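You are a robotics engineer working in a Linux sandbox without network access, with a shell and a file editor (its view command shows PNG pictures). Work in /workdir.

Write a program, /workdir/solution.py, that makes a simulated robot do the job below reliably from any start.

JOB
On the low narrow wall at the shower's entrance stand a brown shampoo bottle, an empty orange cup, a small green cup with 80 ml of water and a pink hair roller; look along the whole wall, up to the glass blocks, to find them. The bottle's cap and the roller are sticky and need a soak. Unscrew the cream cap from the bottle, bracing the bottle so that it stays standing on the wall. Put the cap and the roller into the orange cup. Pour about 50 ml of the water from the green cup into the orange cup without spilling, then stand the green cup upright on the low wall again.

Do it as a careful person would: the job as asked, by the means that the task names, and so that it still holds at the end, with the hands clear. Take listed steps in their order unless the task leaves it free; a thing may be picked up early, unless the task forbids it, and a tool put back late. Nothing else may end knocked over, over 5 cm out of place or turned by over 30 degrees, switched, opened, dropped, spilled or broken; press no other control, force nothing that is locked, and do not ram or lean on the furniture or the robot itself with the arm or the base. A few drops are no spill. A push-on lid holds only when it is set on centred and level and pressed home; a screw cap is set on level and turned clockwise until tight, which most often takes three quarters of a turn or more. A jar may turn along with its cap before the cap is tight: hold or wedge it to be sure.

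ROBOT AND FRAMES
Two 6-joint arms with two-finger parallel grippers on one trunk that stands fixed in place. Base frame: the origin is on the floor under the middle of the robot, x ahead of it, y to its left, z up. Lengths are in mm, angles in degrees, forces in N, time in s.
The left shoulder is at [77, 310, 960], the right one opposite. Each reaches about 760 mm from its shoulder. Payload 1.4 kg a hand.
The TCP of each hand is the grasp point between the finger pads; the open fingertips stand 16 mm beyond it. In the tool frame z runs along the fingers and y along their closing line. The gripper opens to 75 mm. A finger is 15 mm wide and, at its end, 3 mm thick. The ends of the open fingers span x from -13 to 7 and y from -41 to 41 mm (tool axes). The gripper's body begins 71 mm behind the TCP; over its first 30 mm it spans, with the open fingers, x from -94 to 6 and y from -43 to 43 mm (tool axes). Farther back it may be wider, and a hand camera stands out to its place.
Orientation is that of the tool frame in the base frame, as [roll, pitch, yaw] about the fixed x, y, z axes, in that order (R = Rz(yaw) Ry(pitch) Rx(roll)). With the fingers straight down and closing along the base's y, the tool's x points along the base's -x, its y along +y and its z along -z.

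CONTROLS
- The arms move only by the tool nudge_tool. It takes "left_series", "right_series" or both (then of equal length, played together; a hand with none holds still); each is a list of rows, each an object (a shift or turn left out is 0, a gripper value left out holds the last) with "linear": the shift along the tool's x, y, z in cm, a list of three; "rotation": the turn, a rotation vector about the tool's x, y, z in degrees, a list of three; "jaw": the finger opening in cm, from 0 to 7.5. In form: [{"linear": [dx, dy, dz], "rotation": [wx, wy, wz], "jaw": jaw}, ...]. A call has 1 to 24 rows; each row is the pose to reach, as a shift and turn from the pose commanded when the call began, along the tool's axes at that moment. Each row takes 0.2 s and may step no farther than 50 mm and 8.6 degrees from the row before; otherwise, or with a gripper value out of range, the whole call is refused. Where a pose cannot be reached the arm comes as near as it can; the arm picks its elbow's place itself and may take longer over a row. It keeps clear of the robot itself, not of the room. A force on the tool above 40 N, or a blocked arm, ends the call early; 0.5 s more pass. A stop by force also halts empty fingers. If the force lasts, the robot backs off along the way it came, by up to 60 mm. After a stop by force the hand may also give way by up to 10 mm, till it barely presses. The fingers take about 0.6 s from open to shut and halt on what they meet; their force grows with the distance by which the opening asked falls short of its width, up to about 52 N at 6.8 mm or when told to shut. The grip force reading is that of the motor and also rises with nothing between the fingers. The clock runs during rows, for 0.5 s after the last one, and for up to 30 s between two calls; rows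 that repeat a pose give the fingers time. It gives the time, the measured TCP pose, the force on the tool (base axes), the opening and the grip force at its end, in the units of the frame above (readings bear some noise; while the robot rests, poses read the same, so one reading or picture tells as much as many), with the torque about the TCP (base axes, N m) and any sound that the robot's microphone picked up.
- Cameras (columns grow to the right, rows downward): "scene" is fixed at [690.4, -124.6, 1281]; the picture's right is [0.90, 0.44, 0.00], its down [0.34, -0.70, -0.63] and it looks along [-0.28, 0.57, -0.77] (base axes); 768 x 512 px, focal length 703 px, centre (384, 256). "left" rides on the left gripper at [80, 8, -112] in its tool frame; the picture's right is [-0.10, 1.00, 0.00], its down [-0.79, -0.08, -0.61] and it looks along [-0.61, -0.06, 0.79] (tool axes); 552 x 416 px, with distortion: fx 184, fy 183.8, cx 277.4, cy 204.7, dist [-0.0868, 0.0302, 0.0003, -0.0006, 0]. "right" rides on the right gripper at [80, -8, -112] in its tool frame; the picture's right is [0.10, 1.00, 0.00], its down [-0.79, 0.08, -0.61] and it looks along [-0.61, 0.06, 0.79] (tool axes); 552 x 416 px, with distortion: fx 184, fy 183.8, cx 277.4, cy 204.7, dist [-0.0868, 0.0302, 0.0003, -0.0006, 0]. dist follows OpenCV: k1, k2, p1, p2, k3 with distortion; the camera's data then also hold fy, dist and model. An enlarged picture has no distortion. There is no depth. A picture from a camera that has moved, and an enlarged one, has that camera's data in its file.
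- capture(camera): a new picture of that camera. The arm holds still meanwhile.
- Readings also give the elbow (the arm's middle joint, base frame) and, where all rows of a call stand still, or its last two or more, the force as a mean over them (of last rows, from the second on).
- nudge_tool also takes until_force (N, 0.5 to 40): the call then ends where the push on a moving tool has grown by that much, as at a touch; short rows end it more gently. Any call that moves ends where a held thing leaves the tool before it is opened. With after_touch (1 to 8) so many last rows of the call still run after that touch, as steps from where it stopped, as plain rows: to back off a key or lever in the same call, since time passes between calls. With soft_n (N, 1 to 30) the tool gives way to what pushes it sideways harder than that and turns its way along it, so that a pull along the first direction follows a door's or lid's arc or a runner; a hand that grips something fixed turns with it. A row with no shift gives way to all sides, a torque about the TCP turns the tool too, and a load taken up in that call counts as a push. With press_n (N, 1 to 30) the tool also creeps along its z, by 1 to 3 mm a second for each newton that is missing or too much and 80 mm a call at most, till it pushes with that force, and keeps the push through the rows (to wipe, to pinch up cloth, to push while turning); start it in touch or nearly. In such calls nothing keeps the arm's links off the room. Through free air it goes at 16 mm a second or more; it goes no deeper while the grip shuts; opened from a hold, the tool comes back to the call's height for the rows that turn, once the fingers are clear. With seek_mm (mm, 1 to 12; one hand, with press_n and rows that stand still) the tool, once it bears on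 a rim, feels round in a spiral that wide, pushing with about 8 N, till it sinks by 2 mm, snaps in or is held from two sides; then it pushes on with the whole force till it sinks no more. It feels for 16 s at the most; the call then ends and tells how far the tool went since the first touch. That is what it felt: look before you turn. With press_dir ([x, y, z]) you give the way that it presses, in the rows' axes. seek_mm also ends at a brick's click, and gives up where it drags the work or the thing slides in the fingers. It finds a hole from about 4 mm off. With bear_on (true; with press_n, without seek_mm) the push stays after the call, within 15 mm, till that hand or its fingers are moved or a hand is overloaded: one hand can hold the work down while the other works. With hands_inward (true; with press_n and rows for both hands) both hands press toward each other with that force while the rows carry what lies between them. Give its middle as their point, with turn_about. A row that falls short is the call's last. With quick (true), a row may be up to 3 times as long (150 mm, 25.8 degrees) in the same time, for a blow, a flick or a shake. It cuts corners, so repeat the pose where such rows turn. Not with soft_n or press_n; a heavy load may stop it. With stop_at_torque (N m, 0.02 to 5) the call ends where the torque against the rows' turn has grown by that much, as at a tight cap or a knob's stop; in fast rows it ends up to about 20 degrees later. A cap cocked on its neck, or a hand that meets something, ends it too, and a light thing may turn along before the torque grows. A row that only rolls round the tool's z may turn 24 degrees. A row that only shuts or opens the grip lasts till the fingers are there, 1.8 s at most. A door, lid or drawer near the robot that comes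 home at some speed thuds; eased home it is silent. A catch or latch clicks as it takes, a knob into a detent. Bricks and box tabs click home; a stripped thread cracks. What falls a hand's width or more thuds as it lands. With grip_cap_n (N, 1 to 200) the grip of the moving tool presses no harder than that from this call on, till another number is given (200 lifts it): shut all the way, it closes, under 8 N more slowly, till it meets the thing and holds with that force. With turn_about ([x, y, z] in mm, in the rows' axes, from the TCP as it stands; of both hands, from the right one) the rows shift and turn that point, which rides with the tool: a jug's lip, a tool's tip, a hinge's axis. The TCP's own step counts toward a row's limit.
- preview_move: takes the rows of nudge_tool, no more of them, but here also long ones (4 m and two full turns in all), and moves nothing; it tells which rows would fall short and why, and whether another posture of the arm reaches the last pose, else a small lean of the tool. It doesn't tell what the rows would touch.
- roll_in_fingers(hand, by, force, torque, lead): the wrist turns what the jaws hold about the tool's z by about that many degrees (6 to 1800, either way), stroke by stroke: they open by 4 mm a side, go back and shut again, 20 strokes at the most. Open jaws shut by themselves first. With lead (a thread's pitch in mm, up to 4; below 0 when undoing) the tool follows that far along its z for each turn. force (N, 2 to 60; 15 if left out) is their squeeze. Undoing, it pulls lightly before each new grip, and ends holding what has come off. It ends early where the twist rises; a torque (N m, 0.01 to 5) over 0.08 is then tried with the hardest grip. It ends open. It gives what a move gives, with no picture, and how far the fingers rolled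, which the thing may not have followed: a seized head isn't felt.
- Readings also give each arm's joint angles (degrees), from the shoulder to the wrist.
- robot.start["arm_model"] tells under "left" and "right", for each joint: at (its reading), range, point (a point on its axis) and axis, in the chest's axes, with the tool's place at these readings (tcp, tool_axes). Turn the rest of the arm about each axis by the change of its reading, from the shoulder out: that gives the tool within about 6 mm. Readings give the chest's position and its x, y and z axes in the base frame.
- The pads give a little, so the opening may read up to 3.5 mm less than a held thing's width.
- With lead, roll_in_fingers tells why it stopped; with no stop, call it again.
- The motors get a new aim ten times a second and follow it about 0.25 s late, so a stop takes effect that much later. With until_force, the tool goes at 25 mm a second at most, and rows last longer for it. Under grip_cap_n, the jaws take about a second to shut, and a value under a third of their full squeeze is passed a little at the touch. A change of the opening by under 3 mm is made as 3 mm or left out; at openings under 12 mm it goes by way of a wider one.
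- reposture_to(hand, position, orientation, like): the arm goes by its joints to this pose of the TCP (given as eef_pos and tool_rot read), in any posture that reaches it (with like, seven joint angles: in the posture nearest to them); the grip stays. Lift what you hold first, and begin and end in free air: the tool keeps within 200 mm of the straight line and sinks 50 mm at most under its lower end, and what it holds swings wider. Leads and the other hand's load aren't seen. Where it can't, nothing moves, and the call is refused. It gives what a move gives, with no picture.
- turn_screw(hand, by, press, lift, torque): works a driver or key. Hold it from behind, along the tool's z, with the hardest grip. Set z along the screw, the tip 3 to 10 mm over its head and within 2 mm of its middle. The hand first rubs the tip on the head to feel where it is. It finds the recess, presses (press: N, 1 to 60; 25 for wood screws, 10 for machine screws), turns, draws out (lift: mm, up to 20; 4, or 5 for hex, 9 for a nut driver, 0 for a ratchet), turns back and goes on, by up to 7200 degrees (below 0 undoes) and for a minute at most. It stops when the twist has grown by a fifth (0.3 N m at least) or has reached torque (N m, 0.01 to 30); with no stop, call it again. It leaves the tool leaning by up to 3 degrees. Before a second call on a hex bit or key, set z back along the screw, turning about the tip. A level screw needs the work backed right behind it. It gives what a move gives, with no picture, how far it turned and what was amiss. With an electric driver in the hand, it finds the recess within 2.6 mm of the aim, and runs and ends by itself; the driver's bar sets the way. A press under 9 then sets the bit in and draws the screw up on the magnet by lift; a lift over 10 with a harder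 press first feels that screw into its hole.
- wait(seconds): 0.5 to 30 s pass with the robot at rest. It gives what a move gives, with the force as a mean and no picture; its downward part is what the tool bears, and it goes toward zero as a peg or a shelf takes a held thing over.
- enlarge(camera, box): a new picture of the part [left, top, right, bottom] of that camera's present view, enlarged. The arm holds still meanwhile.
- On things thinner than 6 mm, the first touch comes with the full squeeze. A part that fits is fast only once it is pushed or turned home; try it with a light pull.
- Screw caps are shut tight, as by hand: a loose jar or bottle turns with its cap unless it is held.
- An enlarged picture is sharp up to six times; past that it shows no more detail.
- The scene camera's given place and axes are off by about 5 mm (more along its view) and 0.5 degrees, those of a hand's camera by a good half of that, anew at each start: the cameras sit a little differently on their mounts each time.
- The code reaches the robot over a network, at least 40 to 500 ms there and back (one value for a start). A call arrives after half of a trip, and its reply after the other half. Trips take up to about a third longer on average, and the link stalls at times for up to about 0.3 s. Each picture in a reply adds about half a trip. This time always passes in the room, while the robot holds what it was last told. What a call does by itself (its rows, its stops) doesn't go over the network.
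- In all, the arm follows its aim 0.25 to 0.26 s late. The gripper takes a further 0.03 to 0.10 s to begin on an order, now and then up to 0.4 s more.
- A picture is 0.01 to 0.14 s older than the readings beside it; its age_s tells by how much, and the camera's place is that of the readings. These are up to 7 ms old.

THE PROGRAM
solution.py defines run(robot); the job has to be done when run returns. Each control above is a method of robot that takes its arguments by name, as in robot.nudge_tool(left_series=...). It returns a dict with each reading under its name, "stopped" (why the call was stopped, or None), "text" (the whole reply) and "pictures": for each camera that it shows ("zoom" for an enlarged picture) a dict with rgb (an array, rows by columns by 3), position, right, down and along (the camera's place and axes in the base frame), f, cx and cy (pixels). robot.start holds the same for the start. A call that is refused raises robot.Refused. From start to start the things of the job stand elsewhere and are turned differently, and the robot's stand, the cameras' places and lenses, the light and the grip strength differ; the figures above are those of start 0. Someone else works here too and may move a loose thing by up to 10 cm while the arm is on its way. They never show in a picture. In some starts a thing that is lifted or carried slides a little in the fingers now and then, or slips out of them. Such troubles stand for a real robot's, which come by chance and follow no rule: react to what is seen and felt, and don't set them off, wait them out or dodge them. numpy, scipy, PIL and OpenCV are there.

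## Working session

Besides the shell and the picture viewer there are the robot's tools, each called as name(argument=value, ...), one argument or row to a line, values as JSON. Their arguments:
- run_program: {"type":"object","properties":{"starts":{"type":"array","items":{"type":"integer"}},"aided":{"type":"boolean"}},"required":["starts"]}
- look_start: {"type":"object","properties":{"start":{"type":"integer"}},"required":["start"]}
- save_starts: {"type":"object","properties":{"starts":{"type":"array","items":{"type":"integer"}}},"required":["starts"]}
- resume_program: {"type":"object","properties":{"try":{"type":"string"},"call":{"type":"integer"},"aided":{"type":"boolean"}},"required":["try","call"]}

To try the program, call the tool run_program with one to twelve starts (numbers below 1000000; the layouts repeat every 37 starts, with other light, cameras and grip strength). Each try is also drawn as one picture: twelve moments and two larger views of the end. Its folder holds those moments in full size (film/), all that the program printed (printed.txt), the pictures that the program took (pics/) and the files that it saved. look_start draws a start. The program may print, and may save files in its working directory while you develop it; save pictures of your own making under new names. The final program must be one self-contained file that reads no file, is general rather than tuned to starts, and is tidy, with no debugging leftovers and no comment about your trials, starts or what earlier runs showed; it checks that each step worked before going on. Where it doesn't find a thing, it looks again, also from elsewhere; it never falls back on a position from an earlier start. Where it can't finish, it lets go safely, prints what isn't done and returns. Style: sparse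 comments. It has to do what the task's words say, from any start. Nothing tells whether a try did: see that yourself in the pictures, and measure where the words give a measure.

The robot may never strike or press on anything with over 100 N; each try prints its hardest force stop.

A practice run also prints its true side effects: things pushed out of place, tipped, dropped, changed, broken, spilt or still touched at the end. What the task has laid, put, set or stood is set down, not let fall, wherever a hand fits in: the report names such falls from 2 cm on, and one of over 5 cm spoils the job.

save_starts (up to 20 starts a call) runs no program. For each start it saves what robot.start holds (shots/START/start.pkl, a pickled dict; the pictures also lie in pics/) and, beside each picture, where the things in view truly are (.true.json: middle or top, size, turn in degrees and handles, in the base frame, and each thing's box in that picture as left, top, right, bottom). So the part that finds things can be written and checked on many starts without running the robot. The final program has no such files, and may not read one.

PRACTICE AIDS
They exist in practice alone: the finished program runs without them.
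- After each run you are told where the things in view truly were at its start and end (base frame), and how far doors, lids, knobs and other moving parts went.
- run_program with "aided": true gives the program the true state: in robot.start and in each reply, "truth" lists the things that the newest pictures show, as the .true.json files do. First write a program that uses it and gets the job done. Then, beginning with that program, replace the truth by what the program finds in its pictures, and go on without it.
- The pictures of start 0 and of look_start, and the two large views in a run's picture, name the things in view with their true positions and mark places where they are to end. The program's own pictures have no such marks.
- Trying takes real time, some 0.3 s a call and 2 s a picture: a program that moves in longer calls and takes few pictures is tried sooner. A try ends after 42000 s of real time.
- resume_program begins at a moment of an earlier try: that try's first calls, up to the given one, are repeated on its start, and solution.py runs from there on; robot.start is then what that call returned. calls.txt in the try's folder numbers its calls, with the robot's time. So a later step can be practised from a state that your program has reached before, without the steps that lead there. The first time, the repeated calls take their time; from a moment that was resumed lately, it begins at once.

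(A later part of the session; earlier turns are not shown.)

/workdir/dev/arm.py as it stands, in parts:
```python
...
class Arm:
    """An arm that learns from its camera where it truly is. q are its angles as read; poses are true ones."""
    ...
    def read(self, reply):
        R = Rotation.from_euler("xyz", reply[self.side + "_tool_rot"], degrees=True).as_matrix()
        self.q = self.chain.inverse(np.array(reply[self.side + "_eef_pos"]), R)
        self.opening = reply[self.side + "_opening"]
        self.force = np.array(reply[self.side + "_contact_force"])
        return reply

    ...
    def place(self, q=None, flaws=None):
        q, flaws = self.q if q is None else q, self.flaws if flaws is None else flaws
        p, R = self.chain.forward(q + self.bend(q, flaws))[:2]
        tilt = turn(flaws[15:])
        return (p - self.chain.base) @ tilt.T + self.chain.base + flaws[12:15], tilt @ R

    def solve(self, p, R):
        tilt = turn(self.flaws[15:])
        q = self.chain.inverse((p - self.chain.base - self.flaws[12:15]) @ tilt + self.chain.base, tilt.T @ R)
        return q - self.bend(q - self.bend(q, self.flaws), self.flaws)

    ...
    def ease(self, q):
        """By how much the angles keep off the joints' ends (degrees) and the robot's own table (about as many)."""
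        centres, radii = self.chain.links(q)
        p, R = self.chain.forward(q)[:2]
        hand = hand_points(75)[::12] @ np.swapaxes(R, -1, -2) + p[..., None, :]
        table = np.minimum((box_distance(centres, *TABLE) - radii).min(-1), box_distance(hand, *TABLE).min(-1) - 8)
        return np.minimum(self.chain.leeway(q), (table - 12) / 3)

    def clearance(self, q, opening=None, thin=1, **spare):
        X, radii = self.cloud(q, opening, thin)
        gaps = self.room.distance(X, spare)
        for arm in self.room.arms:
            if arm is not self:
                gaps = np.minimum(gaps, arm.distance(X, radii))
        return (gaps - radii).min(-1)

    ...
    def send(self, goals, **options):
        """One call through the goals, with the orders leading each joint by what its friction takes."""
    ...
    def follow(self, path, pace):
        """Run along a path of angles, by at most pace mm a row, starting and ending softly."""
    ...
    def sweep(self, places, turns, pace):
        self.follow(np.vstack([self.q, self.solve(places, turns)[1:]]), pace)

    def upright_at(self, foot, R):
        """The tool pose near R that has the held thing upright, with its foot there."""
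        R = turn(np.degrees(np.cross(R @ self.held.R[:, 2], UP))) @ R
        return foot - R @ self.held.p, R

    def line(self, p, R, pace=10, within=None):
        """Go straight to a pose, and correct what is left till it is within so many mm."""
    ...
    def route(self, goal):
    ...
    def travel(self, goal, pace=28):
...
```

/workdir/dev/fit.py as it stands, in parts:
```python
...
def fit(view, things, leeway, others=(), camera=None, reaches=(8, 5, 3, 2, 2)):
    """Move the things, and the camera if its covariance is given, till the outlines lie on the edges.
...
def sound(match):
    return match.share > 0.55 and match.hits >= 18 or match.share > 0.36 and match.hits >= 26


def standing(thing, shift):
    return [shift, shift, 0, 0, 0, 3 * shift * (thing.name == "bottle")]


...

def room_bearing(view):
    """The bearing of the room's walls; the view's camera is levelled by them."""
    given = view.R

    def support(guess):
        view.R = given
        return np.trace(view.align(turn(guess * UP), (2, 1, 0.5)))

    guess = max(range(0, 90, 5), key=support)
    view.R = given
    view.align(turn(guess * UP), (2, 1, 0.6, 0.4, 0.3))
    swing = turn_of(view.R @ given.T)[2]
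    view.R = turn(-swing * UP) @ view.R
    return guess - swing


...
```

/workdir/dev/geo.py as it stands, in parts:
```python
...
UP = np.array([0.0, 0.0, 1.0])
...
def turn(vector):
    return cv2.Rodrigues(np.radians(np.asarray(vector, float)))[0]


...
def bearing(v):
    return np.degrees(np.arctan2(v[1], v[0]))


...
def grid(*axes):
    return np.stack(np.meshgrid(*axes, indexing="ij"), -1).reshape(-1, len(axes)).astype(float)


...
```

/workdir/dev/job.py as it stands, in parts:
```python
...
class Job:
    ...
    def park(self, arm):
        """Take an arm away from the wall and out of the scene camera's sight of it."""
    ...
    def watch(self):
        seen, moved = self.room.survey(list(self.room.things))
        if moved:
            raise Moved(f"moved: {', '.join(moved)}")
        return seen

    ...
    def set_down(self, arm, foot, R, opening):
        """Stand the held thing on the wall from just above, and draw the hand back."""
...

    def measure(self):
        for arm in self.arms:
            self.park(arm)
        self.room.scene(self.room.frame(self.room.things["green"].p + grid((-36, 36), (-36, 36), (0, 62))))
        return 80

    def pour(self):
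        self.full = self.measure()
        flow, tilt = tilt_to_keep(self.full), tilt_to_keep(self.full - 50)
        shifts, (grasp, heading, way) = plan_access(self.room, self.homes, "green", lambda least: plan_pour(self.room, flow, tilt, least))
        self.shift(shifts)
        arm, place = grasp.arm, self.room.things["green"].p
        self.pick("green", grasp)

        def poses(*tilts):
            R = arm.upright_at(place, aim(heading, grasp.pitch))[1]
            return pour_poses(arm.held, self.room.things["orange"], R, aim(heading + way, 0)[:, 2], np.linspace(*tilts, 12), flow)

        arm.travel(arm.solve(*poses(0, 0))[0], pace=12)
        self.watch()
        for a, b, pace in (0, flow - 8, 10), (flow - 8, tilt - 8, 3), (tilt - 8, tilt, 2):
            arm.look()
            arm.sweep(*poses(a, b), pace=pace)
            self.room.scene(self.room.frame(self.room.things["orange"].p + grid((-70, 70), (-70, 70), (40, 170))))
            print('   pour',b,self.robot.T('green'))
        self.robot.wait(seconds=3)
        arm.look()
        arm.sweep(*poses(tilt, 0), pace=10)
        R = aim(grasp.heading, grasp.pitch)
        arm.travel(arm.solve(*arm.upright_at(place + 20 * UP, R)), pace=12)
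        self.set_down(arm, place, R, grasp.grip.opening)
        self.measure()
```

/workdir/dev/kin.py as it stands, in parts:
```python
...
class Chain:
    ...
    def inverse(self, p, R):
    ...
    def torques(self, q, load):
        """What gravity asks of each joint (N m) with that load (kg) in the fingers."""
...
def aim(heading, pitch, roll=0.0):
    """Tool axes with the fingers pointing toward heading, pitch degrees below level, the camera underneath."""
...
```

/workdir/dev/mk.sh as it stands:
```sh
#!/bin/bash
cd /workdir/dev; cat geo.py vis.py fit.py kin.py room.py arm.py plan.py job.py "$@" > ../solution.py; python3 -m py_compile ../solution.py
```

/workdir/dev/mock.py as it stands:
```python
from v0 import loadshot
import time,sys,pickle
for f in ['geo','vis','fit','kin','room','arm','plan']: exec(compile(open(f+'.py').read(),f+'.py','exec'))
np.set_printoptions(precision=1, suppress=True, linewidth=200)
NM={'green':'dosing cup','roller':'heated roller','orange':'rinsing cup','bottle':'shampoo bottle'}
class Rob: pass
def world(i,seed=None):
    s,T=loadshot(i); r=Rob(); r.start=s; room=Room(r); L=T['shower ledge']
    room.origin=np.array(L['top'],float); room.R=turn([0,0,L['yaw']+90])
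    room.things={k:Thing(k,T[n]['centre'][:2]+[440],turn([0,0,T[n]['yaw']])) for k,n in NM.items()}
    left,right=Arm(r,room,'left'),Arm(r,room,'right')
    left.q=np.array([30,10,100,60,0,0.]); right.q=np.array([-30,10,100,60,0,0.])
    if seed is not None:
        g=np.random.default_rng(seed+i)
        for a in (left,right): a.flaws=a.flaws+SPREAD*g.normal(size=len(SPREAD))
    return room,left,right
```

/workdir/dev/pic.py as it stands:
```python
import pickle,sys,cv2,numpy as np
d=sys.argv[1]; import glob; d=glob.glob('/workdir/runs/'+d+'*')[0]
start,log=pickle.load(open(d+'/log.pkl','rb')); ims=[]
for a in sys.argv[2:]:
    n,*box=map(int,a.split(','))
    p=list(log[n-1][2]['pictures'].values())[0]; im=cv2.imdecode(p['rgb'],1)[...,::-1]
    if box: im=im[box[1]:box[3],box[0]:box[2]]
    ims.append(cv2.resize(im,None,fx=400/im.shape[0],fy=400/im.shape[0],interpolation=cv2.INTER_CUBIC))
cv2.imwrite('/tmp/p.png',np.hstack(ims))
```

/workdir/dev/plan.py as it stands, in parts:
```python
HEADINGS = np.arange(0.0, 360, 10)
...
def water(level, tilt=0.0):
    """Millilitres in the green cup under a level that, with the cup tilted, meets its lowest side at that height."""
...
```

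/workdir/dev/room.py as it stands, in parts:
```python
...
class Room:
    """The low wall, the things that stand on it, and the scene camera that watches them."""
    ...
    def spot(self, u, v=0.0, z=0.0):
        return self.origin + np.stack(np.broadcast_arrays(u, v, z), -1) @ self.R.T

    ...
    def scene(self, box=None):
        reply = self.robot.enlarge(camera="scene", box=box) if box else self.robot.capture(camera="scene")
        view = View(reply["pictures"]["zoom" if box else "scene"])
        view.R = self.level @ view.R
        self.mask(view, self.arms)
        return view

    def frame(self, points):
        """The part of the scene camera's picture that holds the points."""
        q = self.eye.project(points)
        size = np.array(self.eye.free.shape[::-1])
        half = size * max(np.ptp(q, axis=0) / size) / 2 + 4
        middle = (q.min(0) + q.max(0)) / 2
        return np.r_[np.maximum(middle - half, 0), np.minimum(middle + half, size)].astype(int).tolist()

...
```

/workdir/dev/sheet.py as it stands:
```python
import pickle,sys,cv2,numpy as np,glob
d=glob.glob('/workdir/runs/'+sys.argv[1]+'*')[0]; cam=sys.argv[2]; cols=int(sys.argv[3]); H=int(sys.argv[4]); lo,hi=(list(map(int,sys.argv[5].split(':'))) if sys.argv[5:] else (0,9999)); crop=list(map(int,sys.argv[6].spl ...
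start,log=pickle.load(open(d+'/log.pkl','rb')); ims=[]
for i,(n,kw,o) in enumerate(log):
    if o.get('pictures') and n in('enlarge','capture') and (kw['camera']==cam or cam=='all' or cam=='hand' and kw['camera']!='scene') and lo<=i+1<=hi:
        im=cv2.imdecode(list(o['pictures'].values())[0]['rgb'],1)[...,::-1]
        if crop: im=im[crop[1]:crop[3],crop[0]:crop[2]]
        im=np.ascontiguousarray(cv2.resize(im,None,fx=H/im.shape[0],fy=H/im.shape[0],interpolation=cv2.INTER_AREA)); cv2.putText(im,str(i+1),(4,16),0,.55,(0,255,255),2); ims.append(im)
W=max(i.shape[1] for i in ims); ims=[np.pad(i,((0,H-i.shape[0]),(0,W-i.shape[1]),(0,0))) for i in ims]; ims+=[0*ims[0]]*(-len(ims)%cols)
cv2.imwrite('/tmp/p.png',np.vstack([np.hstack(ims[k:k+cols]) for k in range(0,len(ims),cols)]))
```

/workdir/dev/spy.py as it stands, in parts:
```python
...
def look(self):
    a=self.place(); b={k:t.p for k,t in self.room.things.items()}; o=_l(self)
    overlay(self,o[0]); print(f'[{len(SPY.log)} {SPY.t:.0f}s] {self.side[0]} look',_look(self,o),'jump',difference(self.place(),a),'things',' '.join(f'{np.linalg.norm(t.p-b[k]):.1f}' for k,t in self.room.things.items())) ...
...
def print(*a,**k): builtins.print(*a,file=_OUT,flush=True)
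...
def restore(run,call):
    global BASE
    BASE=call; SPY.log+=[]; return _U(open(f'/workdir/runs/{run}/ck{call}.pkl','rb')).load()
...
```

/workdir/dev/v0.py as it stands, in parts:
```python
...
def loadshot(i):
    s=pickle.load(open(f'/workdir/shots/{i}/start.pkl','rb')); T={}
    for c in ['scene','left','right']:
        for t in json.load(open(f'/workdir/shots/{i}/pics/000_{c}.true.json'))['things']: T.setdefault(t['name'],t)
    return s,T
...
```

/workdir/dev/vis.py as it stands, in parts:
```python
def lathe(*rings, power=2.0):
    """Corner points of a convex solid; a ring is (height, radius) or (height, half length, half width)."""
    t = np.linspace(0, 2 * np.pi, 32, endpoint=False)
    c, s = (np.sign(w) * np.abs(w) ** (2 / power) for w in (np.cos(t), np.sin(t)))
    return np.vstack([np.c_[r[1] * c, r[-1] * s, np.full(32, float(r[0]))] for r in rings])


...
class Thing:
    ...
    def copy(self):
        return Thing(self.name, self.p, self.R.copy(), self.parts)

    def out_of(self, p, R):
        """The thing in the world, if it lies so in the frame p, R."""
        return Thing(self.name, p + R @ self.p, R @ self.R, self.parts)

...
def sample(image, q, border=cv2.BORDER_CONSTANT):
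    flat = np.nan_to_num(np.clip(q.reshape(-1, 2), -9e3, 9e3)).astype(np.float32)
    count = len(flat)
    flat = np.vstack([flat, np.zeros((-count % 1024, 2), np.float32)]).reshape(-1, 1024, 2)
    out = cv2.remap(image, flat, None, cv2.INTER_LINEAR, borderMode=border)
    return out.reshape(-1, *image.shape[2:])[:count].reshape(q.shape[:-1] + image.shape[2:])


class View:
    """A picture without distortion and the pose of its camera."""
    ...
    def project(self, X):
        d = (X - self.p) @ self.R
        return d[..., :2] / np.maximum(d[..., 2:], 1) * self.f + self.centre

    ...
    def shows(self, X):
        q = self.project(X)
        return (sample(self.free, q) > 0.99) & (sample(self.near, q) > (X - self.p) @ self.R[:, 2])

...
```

View /tmp/p.png

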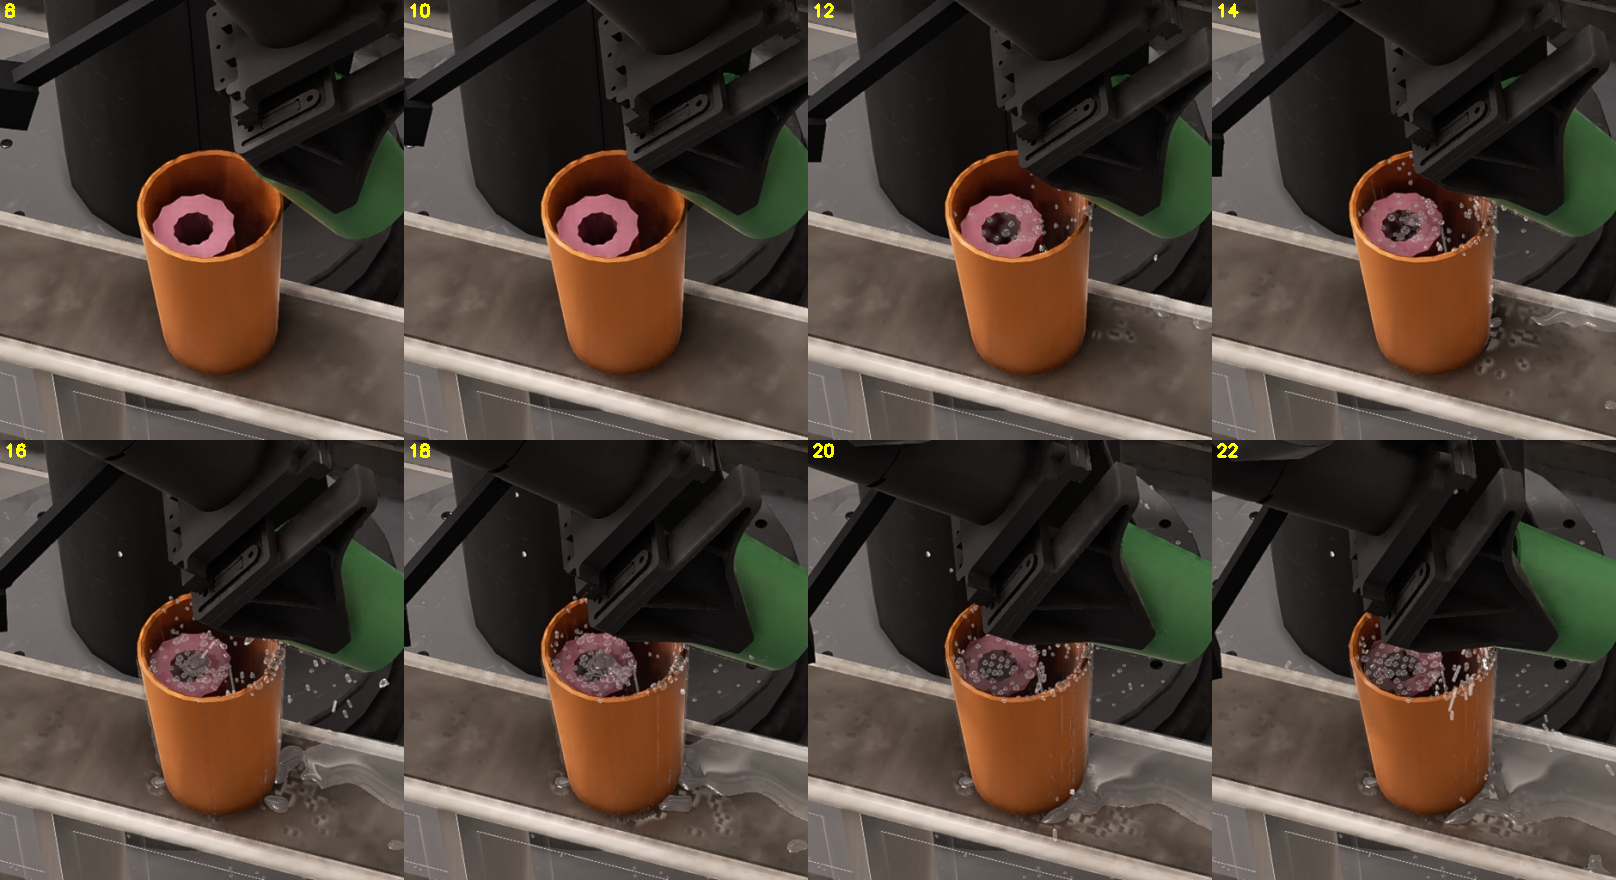

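```bash
cd /workdir/dev; cat > t_water.py <<'E'
from mock import *
start,log=pickle.load(open('../runs/015_start16/log.pkl','rb'))
for n,p in (310,[448,-67,440]),(376,[451,-64,440]):
    P=dict(log[n-1][2]['pictures']['zoom']); P['rgb']=cv2.imdecode(P['rgb'],1); v=View(P)
    cup=Thing('green',p); m,_=fit(v,[cup],[standing(cup,20)],reaches=(12,8,5,3,2,1,1)); print(m,cup.p,v.f/np.linalg.norm(cup.p-v.p))
    h=np.arange(4,64,1.)
    away=aim(bearing(cup.p-v.p)+np.arange(-20,21,5),0)[...,2]
    X=cup.p+h[:,None,None]*UP+(23.3+.09*h)[:,None,None]*away
    rgb=np.median(sample(v.rgb,v.project(X)),1); s=np.median(sample(v.hsv,v.project(X)),1)
    print(' '.join(f'{a:.0f}:{c[1]:.2f}/{c[2]:.0f}' for a,b,c in zip(h,rgb,s)))
    im=v.raw[...,::-1].copy()
    for z,r in (60,29.9),(60,28.2),(0,24.5),(39,26.7),(18,24.9):
        for q in v.project(cup.p+lathe((z,r))): cv2.circle(im,np.round(q).astype(int).tolist(),1,(0,0,255),-1)
    cv2.imwrite(f'/tmp/w{n}.png',im[60:450,230:570])
cv2.imwrite('/tmp/p.png',cv2.resize(np.hstack([cv2.imread(f'/tmp/w{n}.png') for n in(310,376)]),None,fx=1.8,fy=1.8))
E
python3 t_water.py
```

```text
[Match(share=0.8909090909090909, hits=98, total=110)] [437.8 -70.2 440. ] 3.83758666336963
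4:0.14/70 5:0.14/69 6:0.14/69 7:0.14/68 8:0.14/67 9:0.14/66 10:0.14/66 11:0.15/65 12:0.14/65 13:0.14/63 14:0.14/62 15:0.14/62 16:0.14/62 17:0.15/62 18:0.14/63 19:0.15/63 20:0.15/63 21:0.15/64 22:0.15/63 23:0.16/64 24:0.16/64 25:0.16/64 26:0.15/64 27:0.15/65 28:0.15/65 29:0.15/65 30:0.15/64 31:0.16/65 32:0.16/66 33:0.17/68 34:0.17/70 35:0.14/80 36:0.15/82 37:0.15/81 38:0.16/77 39:0.22/76 40:0.49/61 41:0.58/60 42:0.57/62 43:0.56/63 44:0.56/64 45:0.55/65 46:0.54/67 47:0.54/70 48:0.52/73 49:0.53/72 50:0.52/72 51:0.51/72 52:0.49/74 53:0.49/78 54:0.47/82 55:0.46/88 56:0.45/93 57:0.44/100 58:0.43/110 59:0.41/119 60:0.40/133 61:0.41/115 62:0.26/49 63:0.03/40
[Match(share=0.9, hits=99, total=110)] [440.7 -67.7 440. ] 3.839879573243721
4:0.15/66 5:0.15/66 6:0.15/67 7:0.14/66 8:0.13/64 9:0.14/64 10:0.14/63 11:0.14/63 12:0.14/63 13:0.14/63 14:0.15/64 15:0.13/68 16:0.11/76 17:0.10/77 18:0.10/72 19:0.09/69 20:0.17/64 21:0.61/31 22:0.72/29 23:0.71/30 24:0.71/31 25:0.71/31 26:0.71/31 27:0.71/33 28:0.70/35 29:0.69/36 30:0.67/39 31:0.65/40 32:0.65/42 33:0.64/43 34:0.63/45 35:0.62/46 36:0.61/49 37:0.60/51 38:0.59/54 39:0.59/55 40:0.58/57 41:0.58/60 42:0.57/61 43:0.56/64 44:0.55/65 45:0.55/67 46:0.54/69 47:0.53/69 48:0.53/71 49:0.52/73 50:0.51/75 51:0.50/73 52:0.50/77 53:0.47/81 54:0.47/85 55:0.46/89 56:0.45/93 57:0.44/101 58:0.43/103 59:0.41/112 60:0.40/123 61:0.41/115 62:0.26/57 63:0.03/44
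```

View /tmp/p.png

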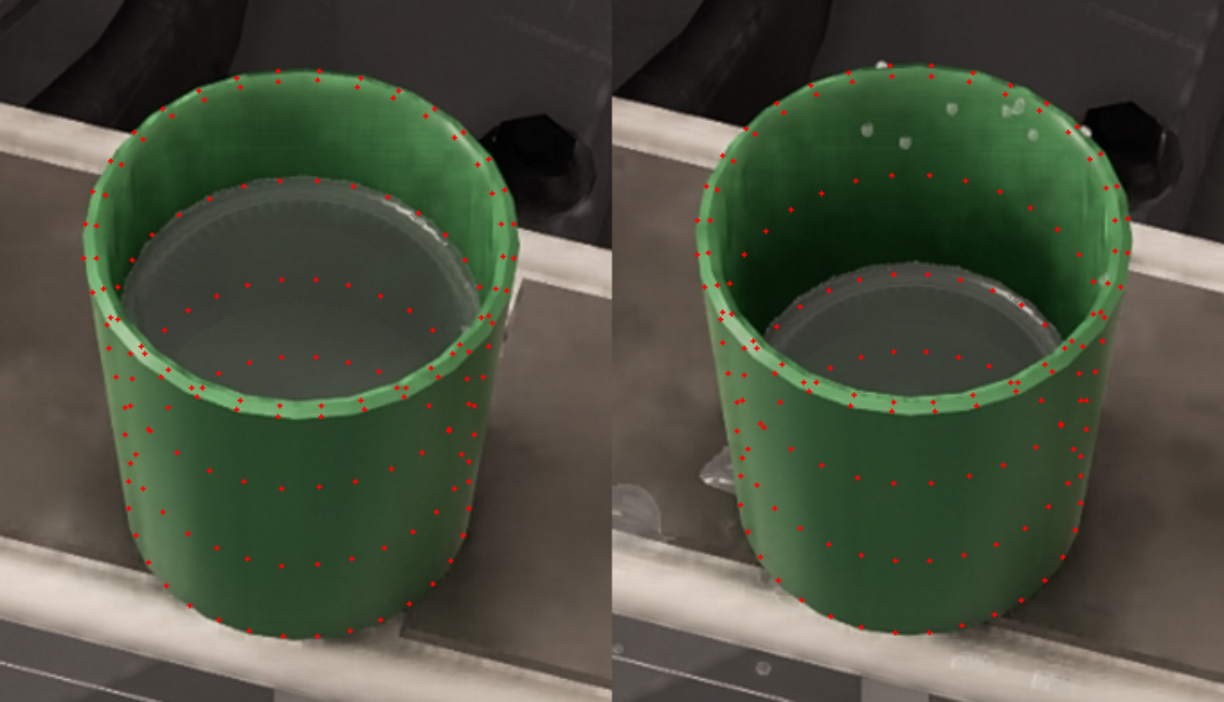

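```bash
cd /workdir/dev; python3 - <<'E'
s=open('fit.py').read()
s=s.replace('''def room_bearing(view):''','''def waterline(view, cup):
    """The height at which the grey water meets the green cup's far side, or None."""
    heights = np.arange(3, 58, 0.25)
    away = aim(bearing(cup.p - view.p) + np.arange(-20, 21, 5), 0)[..., 2]
    X = cup.p + heights[:, None, None] * UP + (23.3 + 0.09 * heights)[:, None, None] * away
    saturation = np.median(sample(view.hsv[..., 1], view.project(X)), axis=1)
    rise = saturation[8:] - saturation[:-8]
    k = rise.argmax()
    if rise[k] < 0.15 or not view.shows(X[k:k + 9]).all():
        return None
    return np.interp((saturation[k] + saturation[k + 8]) / 2, np.sort(saturation[k:k + 9]), heights[k:k + 9])


def room_bearing(view):''')
open('fit.py','w').write(s)
s=open('job.py').read()
a=s.index("    def measure"); b=s.index("    def pour(")
s=s[:a]+'''    def measure(self):
        """Millilitres in the green cup, or None."""
        for arm in self.arms:
            self.park(arm)
        self.watch()
        cup = self.room.things["green"].copy()
        view = self.room.scene(self.room.frame(cup.p + grid((-36, 36), (-36, 36), (0, 62))))
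        (match,), _ = fit(view, [cup], [standing(cup, 10)], self.room.things.values(), reaches=(8, 5, 3, 2, 1, 1))
        level = waterline(view, cup) if sound(match) else None
        print('   level',level,level and water(level),match)
        return level and water(level)

'''+s[b:]
open('job.py','w').write(s)
E
cat > e10.py <<'E'
@spied
def run(robot):
    job=restore('015_start16',335); arm=job.right; room=job.room; cup=room.things['orange']
    flow=33; place=arm.held.out_of(*arm.place()).p; place[2]=440; R0=arm.place()[1]
    exec(open('/workdir/dev/exp.txt').read(),P:={})
    heading,way,inset,shift=P['heading'],P['way'],P['inset'],np.array(P.get('shift',[0,0,0]))
    def poses(tilts):
        R = arm.upright_at(place, aim(heading, 90))[1]; held=arm.held; toward=aim(heading + way, 0)[:, 2]; tilts=np.array(tilts,float)
        lip = held.p + 60 * held.R[:, 2] + 29.9 * toward @ R
        ins = np.interp(tilts, (0, flow - 6), (-8, inset))
        slope = np.radians(tilts + 5)
        rise = np.maximum((ins * np.cos(slope) + P.get('gap',5)) / np.sin(slope), np.interp(tilts, (0, 60), (20, 4)))
        turns = Rotation.from_rotvec(tilts[:, None] * np.cross(UP, toward), degrees=True).as_matrix() @ R
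        return shift+cup.p + (95 + np.minimum(rise, 68))[:, None] * UP + (ins - 34)[:, None] * toward - turns @ lip, turns
    arm.travel(arm.solve(*poses([0]))[0], pace=12)
    arm.look()
    arm.sweep(*poses(np.linspace(0,P['first'],12)),pace=10)
    arm.look(); arm.line(*[x[0] for x in poses([P['first']])],within=1)
    for T in P['calls']:
        if T=='pic':
            room.scene(room.frame(cup.p+grid((-50,50),(-50,50),(10,150)))); robot.enlarge(camera='right',box=[180,130,375,277])
        else: arm.send(arm.solve(*poses(T)))
        print(len(robot.log),robot.t,robot.T('green'))
    arm.sweep(*poses(np.linspace(T[-1],0,12)),pace=10)
    arm.travel(arm.solve(*arm.upright_at(place + 20 * UP, R0)), pace=12)
    job.set_down(arm, place, R0, 75)
    builtins.print(job.measure())
E
cat > exp.txt <<'E'
heading,way,inset=70,180,17
first=27
calls=[[33,40,47,54,59]+[59]*10+[52,45,38,31,27]]
E
./mk.sh spy.py e10.py
```

```text
(no output)
```

resume_program(
  try="015_start16",
  call=335,
  aided=true,
)

```text
start 16: the program ran to its end; ended at 606 s after 33 calls; force stops 0; side effects: none; picture: runs/018_start16/film.png
truly, at the start (base frame, mm): shampoo bottle middle [544.0, 48.0, 521.0], turned -102.0 degrees; shampoo bottle cap middle [544.0, 48.0, 615.0], turned -102.0 degrees; rinsing cup middle [361.0, -131.0, 488.0], turned 38.0 degrees; heated roller middle [318.0, -198.0, 470.0], turned -44.0 degrees; dosing cup middle [482.0, -31.0, 470.0], turned 39.0 degrees; shower ledge top [410.0, -84.0, 440.0], turned -45.0 degrees
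truly, at the end (base frame, mm): shampoo bottle middle [533.0, 37.0, 521.0], turned -107.0 degrees; rinsing cup middle [359.0, -132.0, 488.0], turned 44.0 degrees; heated roller middle [363.0, -140.0, 497.0], turned -53.0 degrees; dosing cup middle [454.0, -62.0, 470.0], turned -1.0 degrees; shower ledge top [410.0, -84.0, 440.0], turned -45.0 degrees
38.36887702279269
```

```bash
cd /workdir/dev; tail -12 ../runs/018_start16/trace.txt | cut -c1-200; python3 sheet.py 018 scene 2 500 28:99
```

```text
[18 585s cpu0.0] r line [438.7 -65.5 492.4] miss [ 0.2 -0.6  0.1 -0.1  0.1 -0.2] F [ 5.3  4.  -7.6]
[19 585s] r look held 0.83/45 [ 0.8  0.8 46.4] [  1.1  -0.8 -57.3] o0.97/107 b0.93/50 vague 1.2 jump [-0.3  0.1 -0.7 -0.  -0.1 -0. ] things 1.0 1.6
[24 590s cpu0.0] r line [438.5 -66.1 492.4] miss [-1.2 -0.9 -0.8 -0.   0.   0. ] F [-2.5 -2.   0.9]
[25 592s cpu0.0] r line [438.5 -66.1 484.4] miss [ 5.3  4.   4.7  0.5 -0.6 -0. ] F [-4.1 -2.7  3.7]
[26 594s cpu0.0] r jaw (75,) 75.0
[27 597s cpu0.0] r line [442.5 -62.7 544.3] miss [-1.1  0.2 -0.9 -0.1  0.3 -0. ] F [ 2.3  1.2 -3.4]
[28 597s] r look o0.96/102 b1.00/102 g0.72/48 vague 1.0 jump [-0.2  0.2  0.8  0.1  0.1  0.1] things 0.3 1.2 1.1
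[29 597s cpu0.1]  survey unseen  moved 
CK 364 after set_down
[31 606s cpu0.0] r travel q [ 44. -20. 116.  54.  -4. -53.] err [0.24, -0.65, -0.03, 0.06, -0.17, -0.06]
[32 606s cpu0.1]  survey unseen  moved 
   level 22.33888423938139 38.36887702279269 Match(share=0.9090909090909091, hits=100, total=110)
```

View /tmp/p.png

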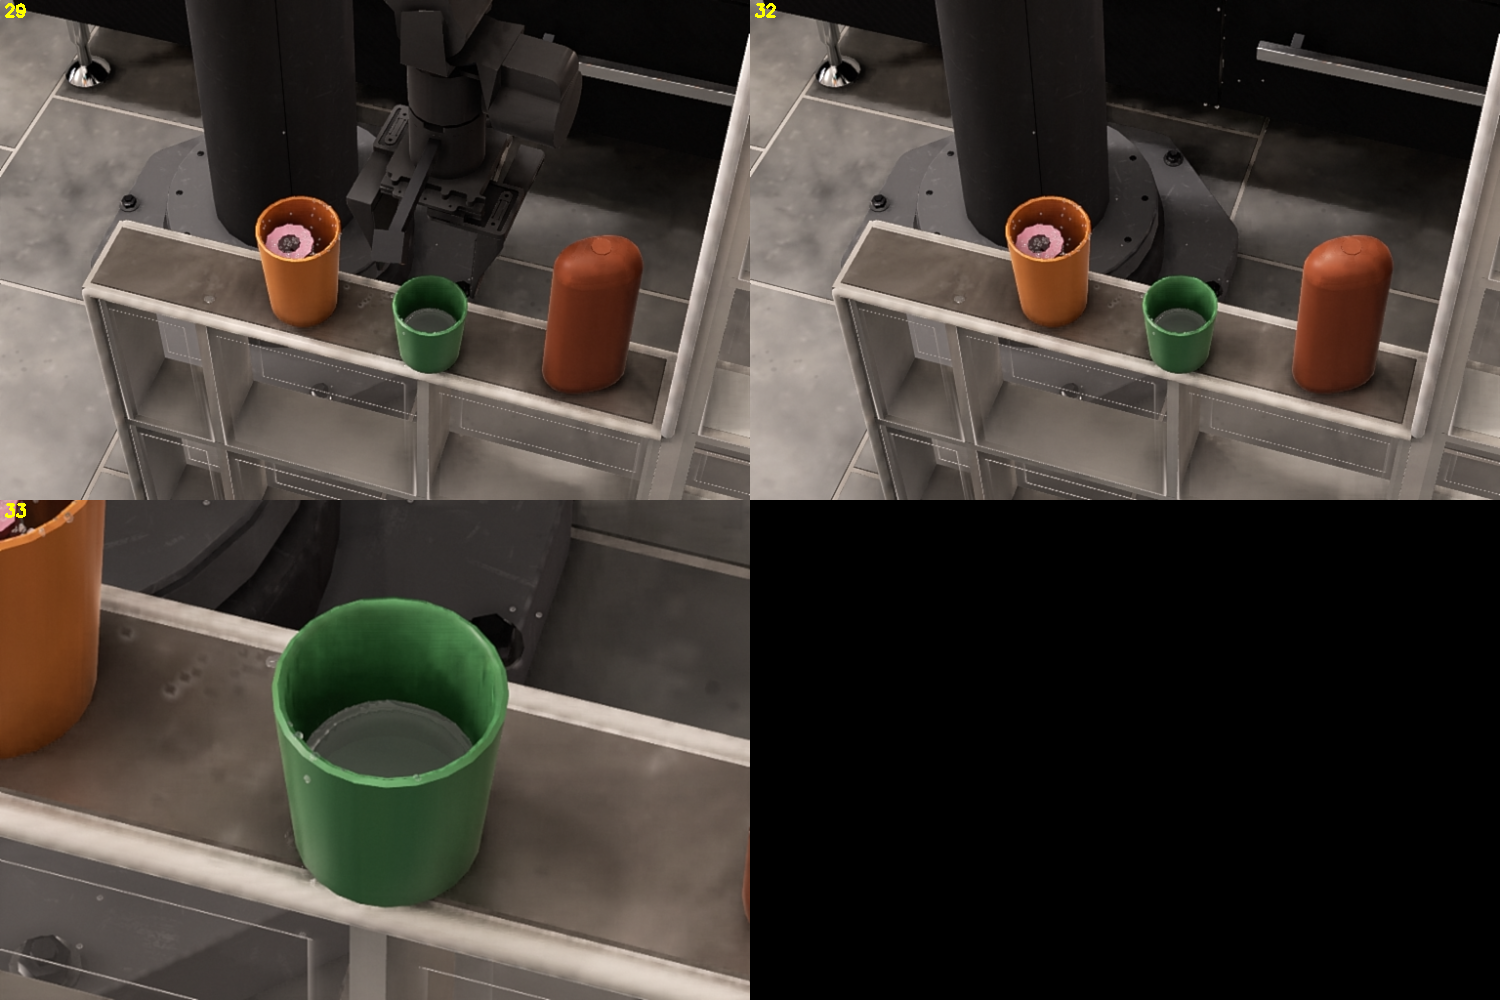

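```bash
cd /workdir/dev; cat > exp.txt <<'E'
heading,way,inset=70,180,17
first=27
shift=[50,-50,0]
calls=[[33,40,47,54,61,66]+[66]*10+[59,52,45,38,31,27]]
E
cat > t_fric.py <<'E'
from mock import *
import glob
np.set_printoptions(precision=2)
for d in sorted(glob.glob('../runs/01[2-5]*')):
    start,log=pickle.load(open(d+'/log.pkl','rb'))
    r=Rob(); r.start=start; room=Room(r); A=[Arm(r,room,s) for s in('left','right')]; D={a.side:[] for a in A}
    for n,kw,o in log:
        if n!='nudge_tool': continue
        if 'short' in o['text'] or o['stopped']: break
        for a in A:
            rows=kw.get(a.side+'_series'); q0=a.q; a.read(o)
            if rows and 'linear' in rows[-1]:
                p,R=a.order; pos=lambda w:(p+R@np.array(w['linear'])*10,R@turn(w['rotation']))
                a.order=pos(rows[-1]); qo=a.chain.inverse(*a.order); qm=a.chain.inverse(*pos(rows[len(rows)//2]))
                if a.opening>70 or abs(a.opening-44)<3 or abs(a.opening-62)<1.5: D[a.side].append((qo-a.q,a.q-q0,qo-qm,a.chain.torques(a.q,0)))
    for a in A:
        G,M,M2,T=map(np.array,zip(*D[a.side])); out=[]
        for j in range(6):
            m=(np.abs(M[:,j])>2)&(M[:,j]*M2[:,j]>0); s=np.sign(M[m,j]); t=T[m,j]
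            X=np.c_[s,np.ones(m.sum())] if j not in(1,2) else np.c_[s,np.ones(m.sum()),s*(t-[0,11,3][j]),t-[0,11,3][j]]
            c=np.linalg.lstsq(X,G[m,j],rcond=None)[0]; out.append(f'{c} ±{np.std(G[m,j]-X@c):.2f}')
        print(d[-8:],a.side[0],*out)
E
python3 t_fric.py
```

```text
2_start3 l [ 0.14 -0.12] ±0.06 [ 0.7  -0.06  0.05  0.  ] ±0.06 [ 0.15 -0.03  0.04  0.04] ±0.12 [ 0.24 -0.01] ±0.23 [0.37 0.01] ±0.05 [ 0.31 -0.05] ±0.11
2_start3 r [ 0.18 -0.11] ±0.02 [0.53 0.14 0.05 0.03] ±0.16 [ 0.77  0.1  -0.18 -0.18] ±0.33 [0.66 0.01] ±0.26 [0.16 0.16] ±0.09 [0.27 0.07] ±0.19
3_start3 l [ 0.28 -0.16] ±0.12 [ 0.81 -0.01  0.08  0.  ] ±0.14 [ 0.24 -0.15  0.01 -0.  ] ±0.25 [0.27 0.02] ±0.26 [ 0.37 -0.04] ±0.14 [ 0.27 -0.  ] ±0.16
3_start3 r [ 0.21 -0.06] ±0.05 [ 0.76 -0.13  0.05 -0.02] ±0.07 [ 0.16  0.42  0.13 -0.24] ±0.09 [ 0.4  -0.16] ±0.27 [0. 0.] ±nan [ 0.28 -0.01] ±0.12
_start16 l [ 0.21 -0.02] ±0.04 [ 0.81  0.01  0.04 -0.03] ±0.12 [ 0.31 -0.24 -0.03  0.03] ±0.14 [ 0.44 -0.  ] ±0.31 [ 0.33 -0.  ] ±0.17 [ 0.36 -0.  ] ±0.16
_start16 r [0.08 0.08] ±0.10 [0.44 0.29 0.   0.05] ±0.25 [-0.31  0.26  0.1  -0.29] ±0.54 [0.23 0.04] ±0.37 [ 0.24 -0.13] ±0.12 [0.35 0.09] ±0.17
4_start3 l [ 0.16 -0.11] ±0.11 [ 0.76 -0.14  0.03  0.01] ±0.12 [0.27 0.01 0.06 0.06] ±0.20 [ 0.29 -0.08] ±0.27 [0.36 0.01] ±0.13 [ 0.34 -0.01] ±0.18
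4_start3 r [ 0.21 -0.12] ±0.03 [ 0.1   0.48 -0.08  0.15] ±0.09 [ 0.72 -0.11 -0.18  0.06] ±0.14 [ 0.29 -0.19] ±0.25 [0.18 0.18] ±0.13 [ 0.34 -0.12] ±0.11
_start16 l [ 0.21 -0.02] ±0.06 [ 0.73 -0.13  0.08 -0.02] ±0.10 [ 0.25 -0.04 -0.01 -0.08] ±0.13 [0.51 0.03] ±0.27 [0.33 0.  ] ±0.09 [0.3  0.07] ±0.13
_start16 r [ 0.19 -0.  ] ±0.10 [0.42 0.22 0.   0.02] ±0.19 [ 0.37 -0.14 -0.09  0.11] ±0.57 [ 0.29 -0.2 ] ±0.42 [ 0.26 -0.13] ±0.14 [0.35 0.09] ±0.16
5_start3 l [ 0.17 -0.01] ±0.08 [ 0.74 -0.08  0.05  0.01] ±0.09 [0.25 0.03 0.04 0.01] ±0.18 [ 0.23 -0.13] ±0.25 [ 0.3  -0.07] ±0.10 [0.38 0.11] ±0.11
5_start3 r [ 0.31 -0.16] ±0.06 [ 0.86 -0.19  0.06 -0.03] ±0.07 [ 0.6  -0.29 -0.14  0.2 ] ±0.11 [0.46 0.02] ±0.46 [0.14 0.06] ±0.08 [ 0.24 -0.04] ±0.11
numpy/_core/_methods.py:222: RuntimeWarning: Degrees of freedom <= 0 for slice
  ret = _var(a, axis=axis, dtype=dtype, out=out, ddof=ddof,
numpy/_core/_methods.py:180: RuntimeWarning: invalid value encountered in divide
  arrmean = um.true_divide(arrmean, div, out=arrmean,
numpy/_core/_methods.py:214: RuntimeWarning: invalid value encountered in scalar divide
  ret = ret.dtype.type(ret / rcount)
```

resume_program(
  try="015_start16",
  call=335,
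  aided=true,
)

```text
start 16: the program ran to its end; ended at 602 s after 29 calls; force stops 0; side effects: spilled 42 ml or g; something was spilt; picture: runs/019_start16/film.png
truly, at the start (base frame, mm): shampoo bottle middle [544.0, 48.0, 521.0], turned -102.0 degrees; shampoo bottle cap middle [544.0, 48.0, 615.0], turned -102.0 degrees; rinsing cup middle [361.0, -131.0, 488.0], turned 38.0 degrees; heated roller middle [318.0, -198.0, 470.0], turned -44.0 degrees; dosing cup middle [482.0, -31.0, 470.0], turned 39.0 degrees; shower ledge top [410.0, -84.0, 440.0], turned -45.0 degrees
truly, at the end (base frame, mm): shampoo bottle middle [533.0, 37.0, 521.0], turned -107.0 degrees; shampoo bottle cap middle [355.0, -124.0, 456.0], turned 3.0 degrees; rinsing cup middle [359.0, -132.0, 488.0], turned 44.0 degrees; heated roller middle [361.0, -139.0, 497.0], turned -38.0 degrees; dosing cup middle [444.0, -62.0, 470.0], turned 1.0 degrees; shower ledge top [410.0, -84.0, 440.0], turned -45.0 degrees
23.656493351583045
```

```bash
cd /workdir/dev; grep -E "level|green\[" ../runs/019_start16/trace.txt | cut -c1-150; cat > exp.txt <<'E'
heading,way,inset=70,180,17
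first=27
shift=[55,-55,30]
calls=[[33,40,47,54,61,68,75,82,89,95]+[95]*14,[95]*20,[88,81,74,67,60,53,46,39,32,27]]
E
```

```text
10 563.3 green[431, -131, 558] y-56 t27
   level 14.96090653639957 23.656493351583045 Match(share=0.8363636363636363, hits=92, total=110)
```

resume_program(
  try="015_start16",
  call=335,
  aided=true,
)

```text
start 16: the program ran to its end; ended at 557 s after 9 calls; force stops 0; side effects: dosing cup tipped; spilled 62 ml or g; dosing cup is still touched; something was spilt; picture: runs/020_start16/film.png
truly, at the start (base frame, mm): shampoo bottle middle [544.0, 48.0, 521.0], turned -102.0 degrees; shampoo bottle cap middle [544.0, 48.0, 615.0], turned -102.0 degrees; rinsing cup middle [361.0, -131.0, 488.0], turned 38.0 degrees; heated roller middle [318.0, -198.0, 470.0], turned -44.0 degrees; dosing cup middle [482.0, -31.0, 470.0], turned 39.0 degrees; shower ledge top [410.0, -84.0, 440.0], turned -45.0 degrees
truly, at the end (base frame, mm): shampoo bottle middle [533.0, 37.0, 521.0], turned -107.0 degrees; rinsing cup middle [359.0, -132.0, 488.0], turned 44.0 degrees; heated roller middle [361.0, -139.0, 497.0], turned -38.0 degrees; dosing cup middle [434.0, -143.0, 598.0], turned -25.0 degrees; shower ledge top [410.0, -84.0, 440.0], turned -45.0 degrees
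n send
    reply = self.nudge(rows, **options)
  File "solution.py", line 883, in nudge
    reply = self.robot.nudge_tool(**{self.side + "_series": rows}, **options)
  File "solution.py", line 1647, in call
    o=getattr(s.r,name)(**kw); s.note(o)
           ~~~~~~~~~~~~^^
Refused: row 1 steps farther than a row can; nothing moved
```

```bash
cd /workdir/dev; grep -E "level|green\[|!!" ../runs/020_start16/trace.txt | cut -c1-250; python3 - <<'E'
from mock import *
print([ (t,round(water(60,t),1)) for t in range(30,90,4)])
E
```

```text
  !! 8 nudge_tool None ['right hand out of reach, approached as far as the arm can: row 9 (row 9: joint 4 at its end (1 is at the shoulder); short by 3.0 mm and 6.0 degrees)']
8 557.1 green[434, -143, 598] y-25 t84
[(30, np.float64(84.7)), (34, np.float64(78.6)), (38, np.float64(72.1)), (42, np.float64(65.0)), (46, np.float64(57.2)), (50, np.float64(48.6)), (54, np.float64(40.1)), (58, np.float64(32.1)), (62, np.float64(24.9)), (66, np.float64(18.5)), (70, np.float64(12.8)), (74, np.float64(8.0)), (78, np.float64(4.0)), (82, np.float64(1.1)), (86, np.float64(0.0))]
```

```bash
cd /workdir/dev; cat > t_water2.py <<'E'
from mock import *
out=[]
for i in range(40):
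    s,T=loadshot(i); v=View(s['pictures']['scene'])
    cup=Thing('green',T['dosing cup']['centre'][:2]+[440]); m,_=fit(v,[cup],[standing(cup,20)],reaches=(12,8,5,3,2,1,1))
    heights=np.arange(10,58,.25); away=aim(bearing(cup.p-v.p)+np.arange(-20,21,5),0)[...,2]
    X=cup.p+heights[:,None,None]*UP+(23.3+.09*heights)[:,None,None]*away
    sat=np.median(sample(v.hsv[...,1],v.project(X)),1); rise=sat[24:]-sat[:-24]; k=rise.argmax()
    l=heights[k+12]
    if sound(m[0]) and rise[k]>.1: out.append(l); print(i,l,round(water(l)),round(rise[k],2),end=' | ')
print(np.mean(out),np.sort(out))
print(T['dosing cup'])
E
python3 t_water2.py
```

```text
0 40.0 76 0.3 | 1 39.0 74 0.37 | 2 39.5 75 0.31 | 3 39.25 74 0.26 | 4 39.75 75 0.26 | 5 38.5 72 0.34 | 6 39.0 74 0.47 | 7 35.75 66 0.13 | 8 40.5 77 0.39 | 9 39.25 74 0.34 | 10 39.5 75 0.3 | 11 39.5 75 0.41 | 12 38.0 71 0.28 | 13 39.5 75 0.24 | 14 40.25 76 0.36 | 15 39.75 75 0.3 | 16 39.5 75 0.33 | 17 39.5 75 0.28 | 18 39.5 75 0.49 | 19 40.0 76 0.29 | 20 39.5 75 0.48 | 21 39.5 75 0.43 | 22 40.0 76 0.32 | 23 38.5 72 0.25 | 24 40.25 76 0.47 | 25 39.25 74 0.32 | 26 39.25 74 0.3 | 27 39.5 75 0.35 | 28 38.75 72 0.42 | 29 39.0 74 0.32 | 30 38.5 72 0.33 | 31 39.25 74 0.28 | 32 39.5 75 0.14 | 33 40.25 76 0.38 | 34 38.75 72 0.17 | 35 39.0 74 0.15 | 36 39.25 74 0.31 | 37 39.75 75 0.25 | 38 39.25 74 0.27 | 39 38.75 72 0.26 | 39.28125 [35.8 38.  38.5 38.5 38.5 38.8 38.8 38.8 39.  39.  39.  39.  39.2 39.2 39.2 39.2 39.2 39.2 39.2 39.5 39.5 39.5 39.5 39.5 39.5 39.5 39.5 39.5 39.5 39.5 39.8 39.8 39.8 40.  40.  40.  40.2 40.2 40.2
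 40.5]
{'name': 'dosing cup', 'centre': [359.0, 258.0, 470.0], 'size': [60.0, 58.0, 60.0], 'yaw': 11.0, 'tilt': 0, 'foot_top_z': [440.0, 500.0], 'box': [454, 323, 498, 381]}
```

```bash
cd /workdir/dev; cat > e11.py <<'E'
@spied
def run(robot):
    job=restore('015_start16',335); arm=job.right; room=job.room; cup=room.things['orange']
    C=[]; tilts=np.linspace(0,125,26)
    for h,way,u,v in itertools.product(HEADINGS,range(0,360,45),(-200,-100),(-130,130)):
        R=Rotation.from_rotvec(tilts[:, None] * np.cross(UP, aim(h+way,0)[:,2]), degrees=True).as_matrix()@aim(h,90); p=np.tile(room.spot(u,v,190),(26,1))
        q=arm.solve(p,R)
        if np.abs(np.diff(q,axis=0)).max()<15: C.append((arm.ease(q).min(),h,way,u,v,p,R))
    C.sort(key=lambda c:-c[0])
    for c in C:
        if arm.clearance(arm.solve(*c[-2:])).min()>15 and arm.route(arm.solve(*c[-2:])[0]) is not None: break
    print(c[:5]); p,R=c[-2:]
    arm.travel(arm.solve(p,R)[0],pace=12); arm.follow(arm.solve(p,R),40); robot.wait(seconds=8); robot.capture(camera='right'); robot.capture(camera='scene')
E
./mk.sh spy.py e11.py
```

```text
(no output)
```

resume_program(
  try="015_start16",
  call=335,
  aided=true,
)

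```text
start 16: the program ran to its end; ended at 577 s after 10 calls; force stops 0; side effects: dosing cup tipped; spilled 51 ml or g; dosing cup is still touched; something was spilt; picture: runs/021_start16/film.png
truly, at the start (base frame, mm): shampoo bottle middle [544.0, 48.0, 521.0], turned -102.0 degrees; shampoo bottle cap middle [544.0, 48.0, 615.0], turned -102.0 degrees; rinsing cup middle [361.0, -131.0, 488.0], turned 38.0 degrees; heated roller middle [318.0, -198.0, 470.0], turned -44.0 degrees; dosing cup middle [482.0, -31.0, 470.0], turned 39.0 degrees; shower ledge top [410.0, -84.0, 440.0], turned -45.0 degrees
truly, at the end (base frame, mm): shampoo bottle middle [533.0, 37.0, 521.0], turned -107.0 degrees; rinsing cup middle [359.0, -132.0, 488.0], turned 44.0 degrees; heated roller middle [361.0, -139.0, 497.0], turned -38.0 degrees; dosing cup middle [448.0, -241.0, 629.0], turned -127.0 degrees; shower ledge top [410.0, -84.0, 440.0], turned -45.0 degrees
```

```bash
cd /workdir/dev; cat ../runs/021_start16/trace.txt | cut -c1-250; python3 sheet.py 021 all 2 500
```

```text
(np.float64(-56.90079701731091), np.float64(350.0), 225, -100, -130)
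[5 564s cpu0.1] r travel q [ 7. 66. 88. 26. -0. 16.] err [-0.18, -0.19, 0.23, -0.39, -0.45, 0.1]
  !! 7 nudge_tool None ['right hand out of reach, approached as far as the arm can: row 4 (row 4: joint 4 at its end (1 is at the shoulder); short by 3.0 mm and 8.0 degrees)']
```

View /tmp/p.png

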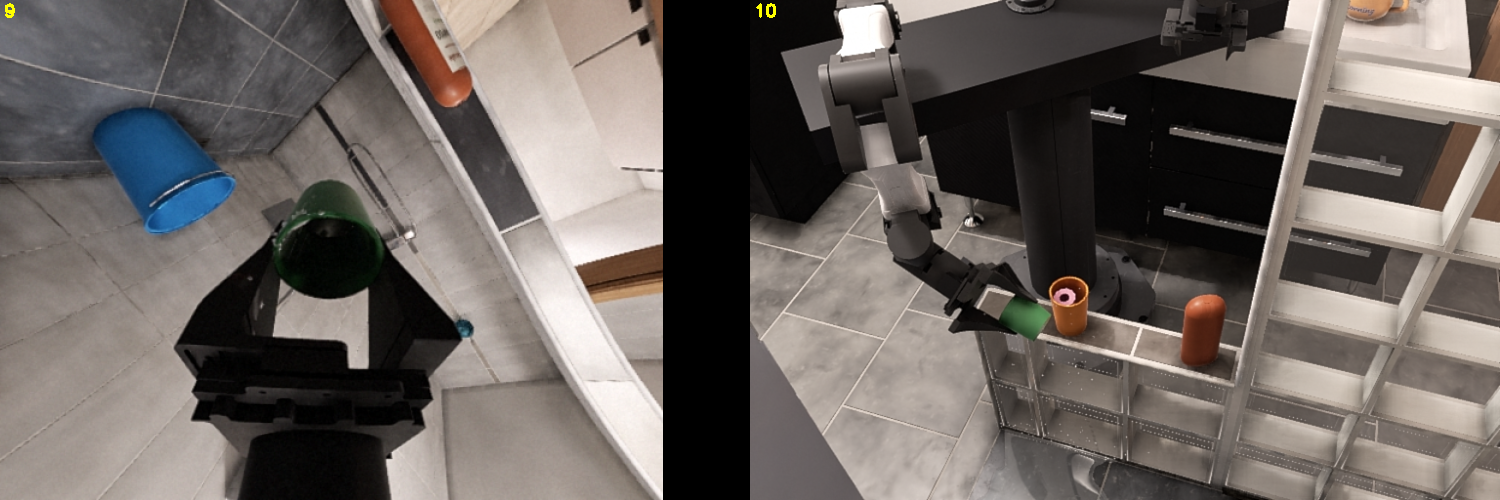

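```bash
cd /workdir/dev; python3 - <<'E'
import pickle
s,log=pickle.load(open('../runs/021_start16/log.pkl','rb'))
for n,kw,o in log[-5:]: print(n,o.get('t'),[t for t in o.get('truth',[]) if 'dosing' in t['name']])
E
python3 pic.py 021 9,190,130,370,280 10,230,250,400,400
```

```text
nudge_tool 566.9 [{'name': 'dosing cup', 'centre': [447.0, -241.0, 627.0], 'size': [60.0, 58.0, 60.0], 'yaw': -132.0, 'tilt': 65, 'foot_top_z': [584.0, 670.0]}]
nudge_tool 568.2 [{'name': 'dosing cup', 'centre': [448.0, -240.0, 629.0], 'size': [60.0, 58.0, 60.0], 'yaw': -126.0, 'tilt': 70, 'foot_top_z': [588.0, 671.0]}]
wait 576.8 [{'name': 'dosing cup', 'centre': [448.0, -241.0, 629.0], 'size': [60.0, 58.0, 60.0], 'yaw': -127.0, 'tilt': 70, 'foot_top_z': [588.0, 671.0]}]
capture None [{'name': 'dosing cup', 'centre': [448.0, -241.0, 629.0], 'size': [60.0, 58.0, 60.0], 'yaw': -127.0, 'tilt': 70, 'foot_top_z': [588.0, 671.0]}]
capture None [{'name': 'dosing cup', 'centre': [448.0, -241.0, 629.0], 'size': [60.0, 58.0, 60.0], 'yaw': -127.0, 'tilt': 70, 'foot_top_z': [588.0, 671.0]}]
```

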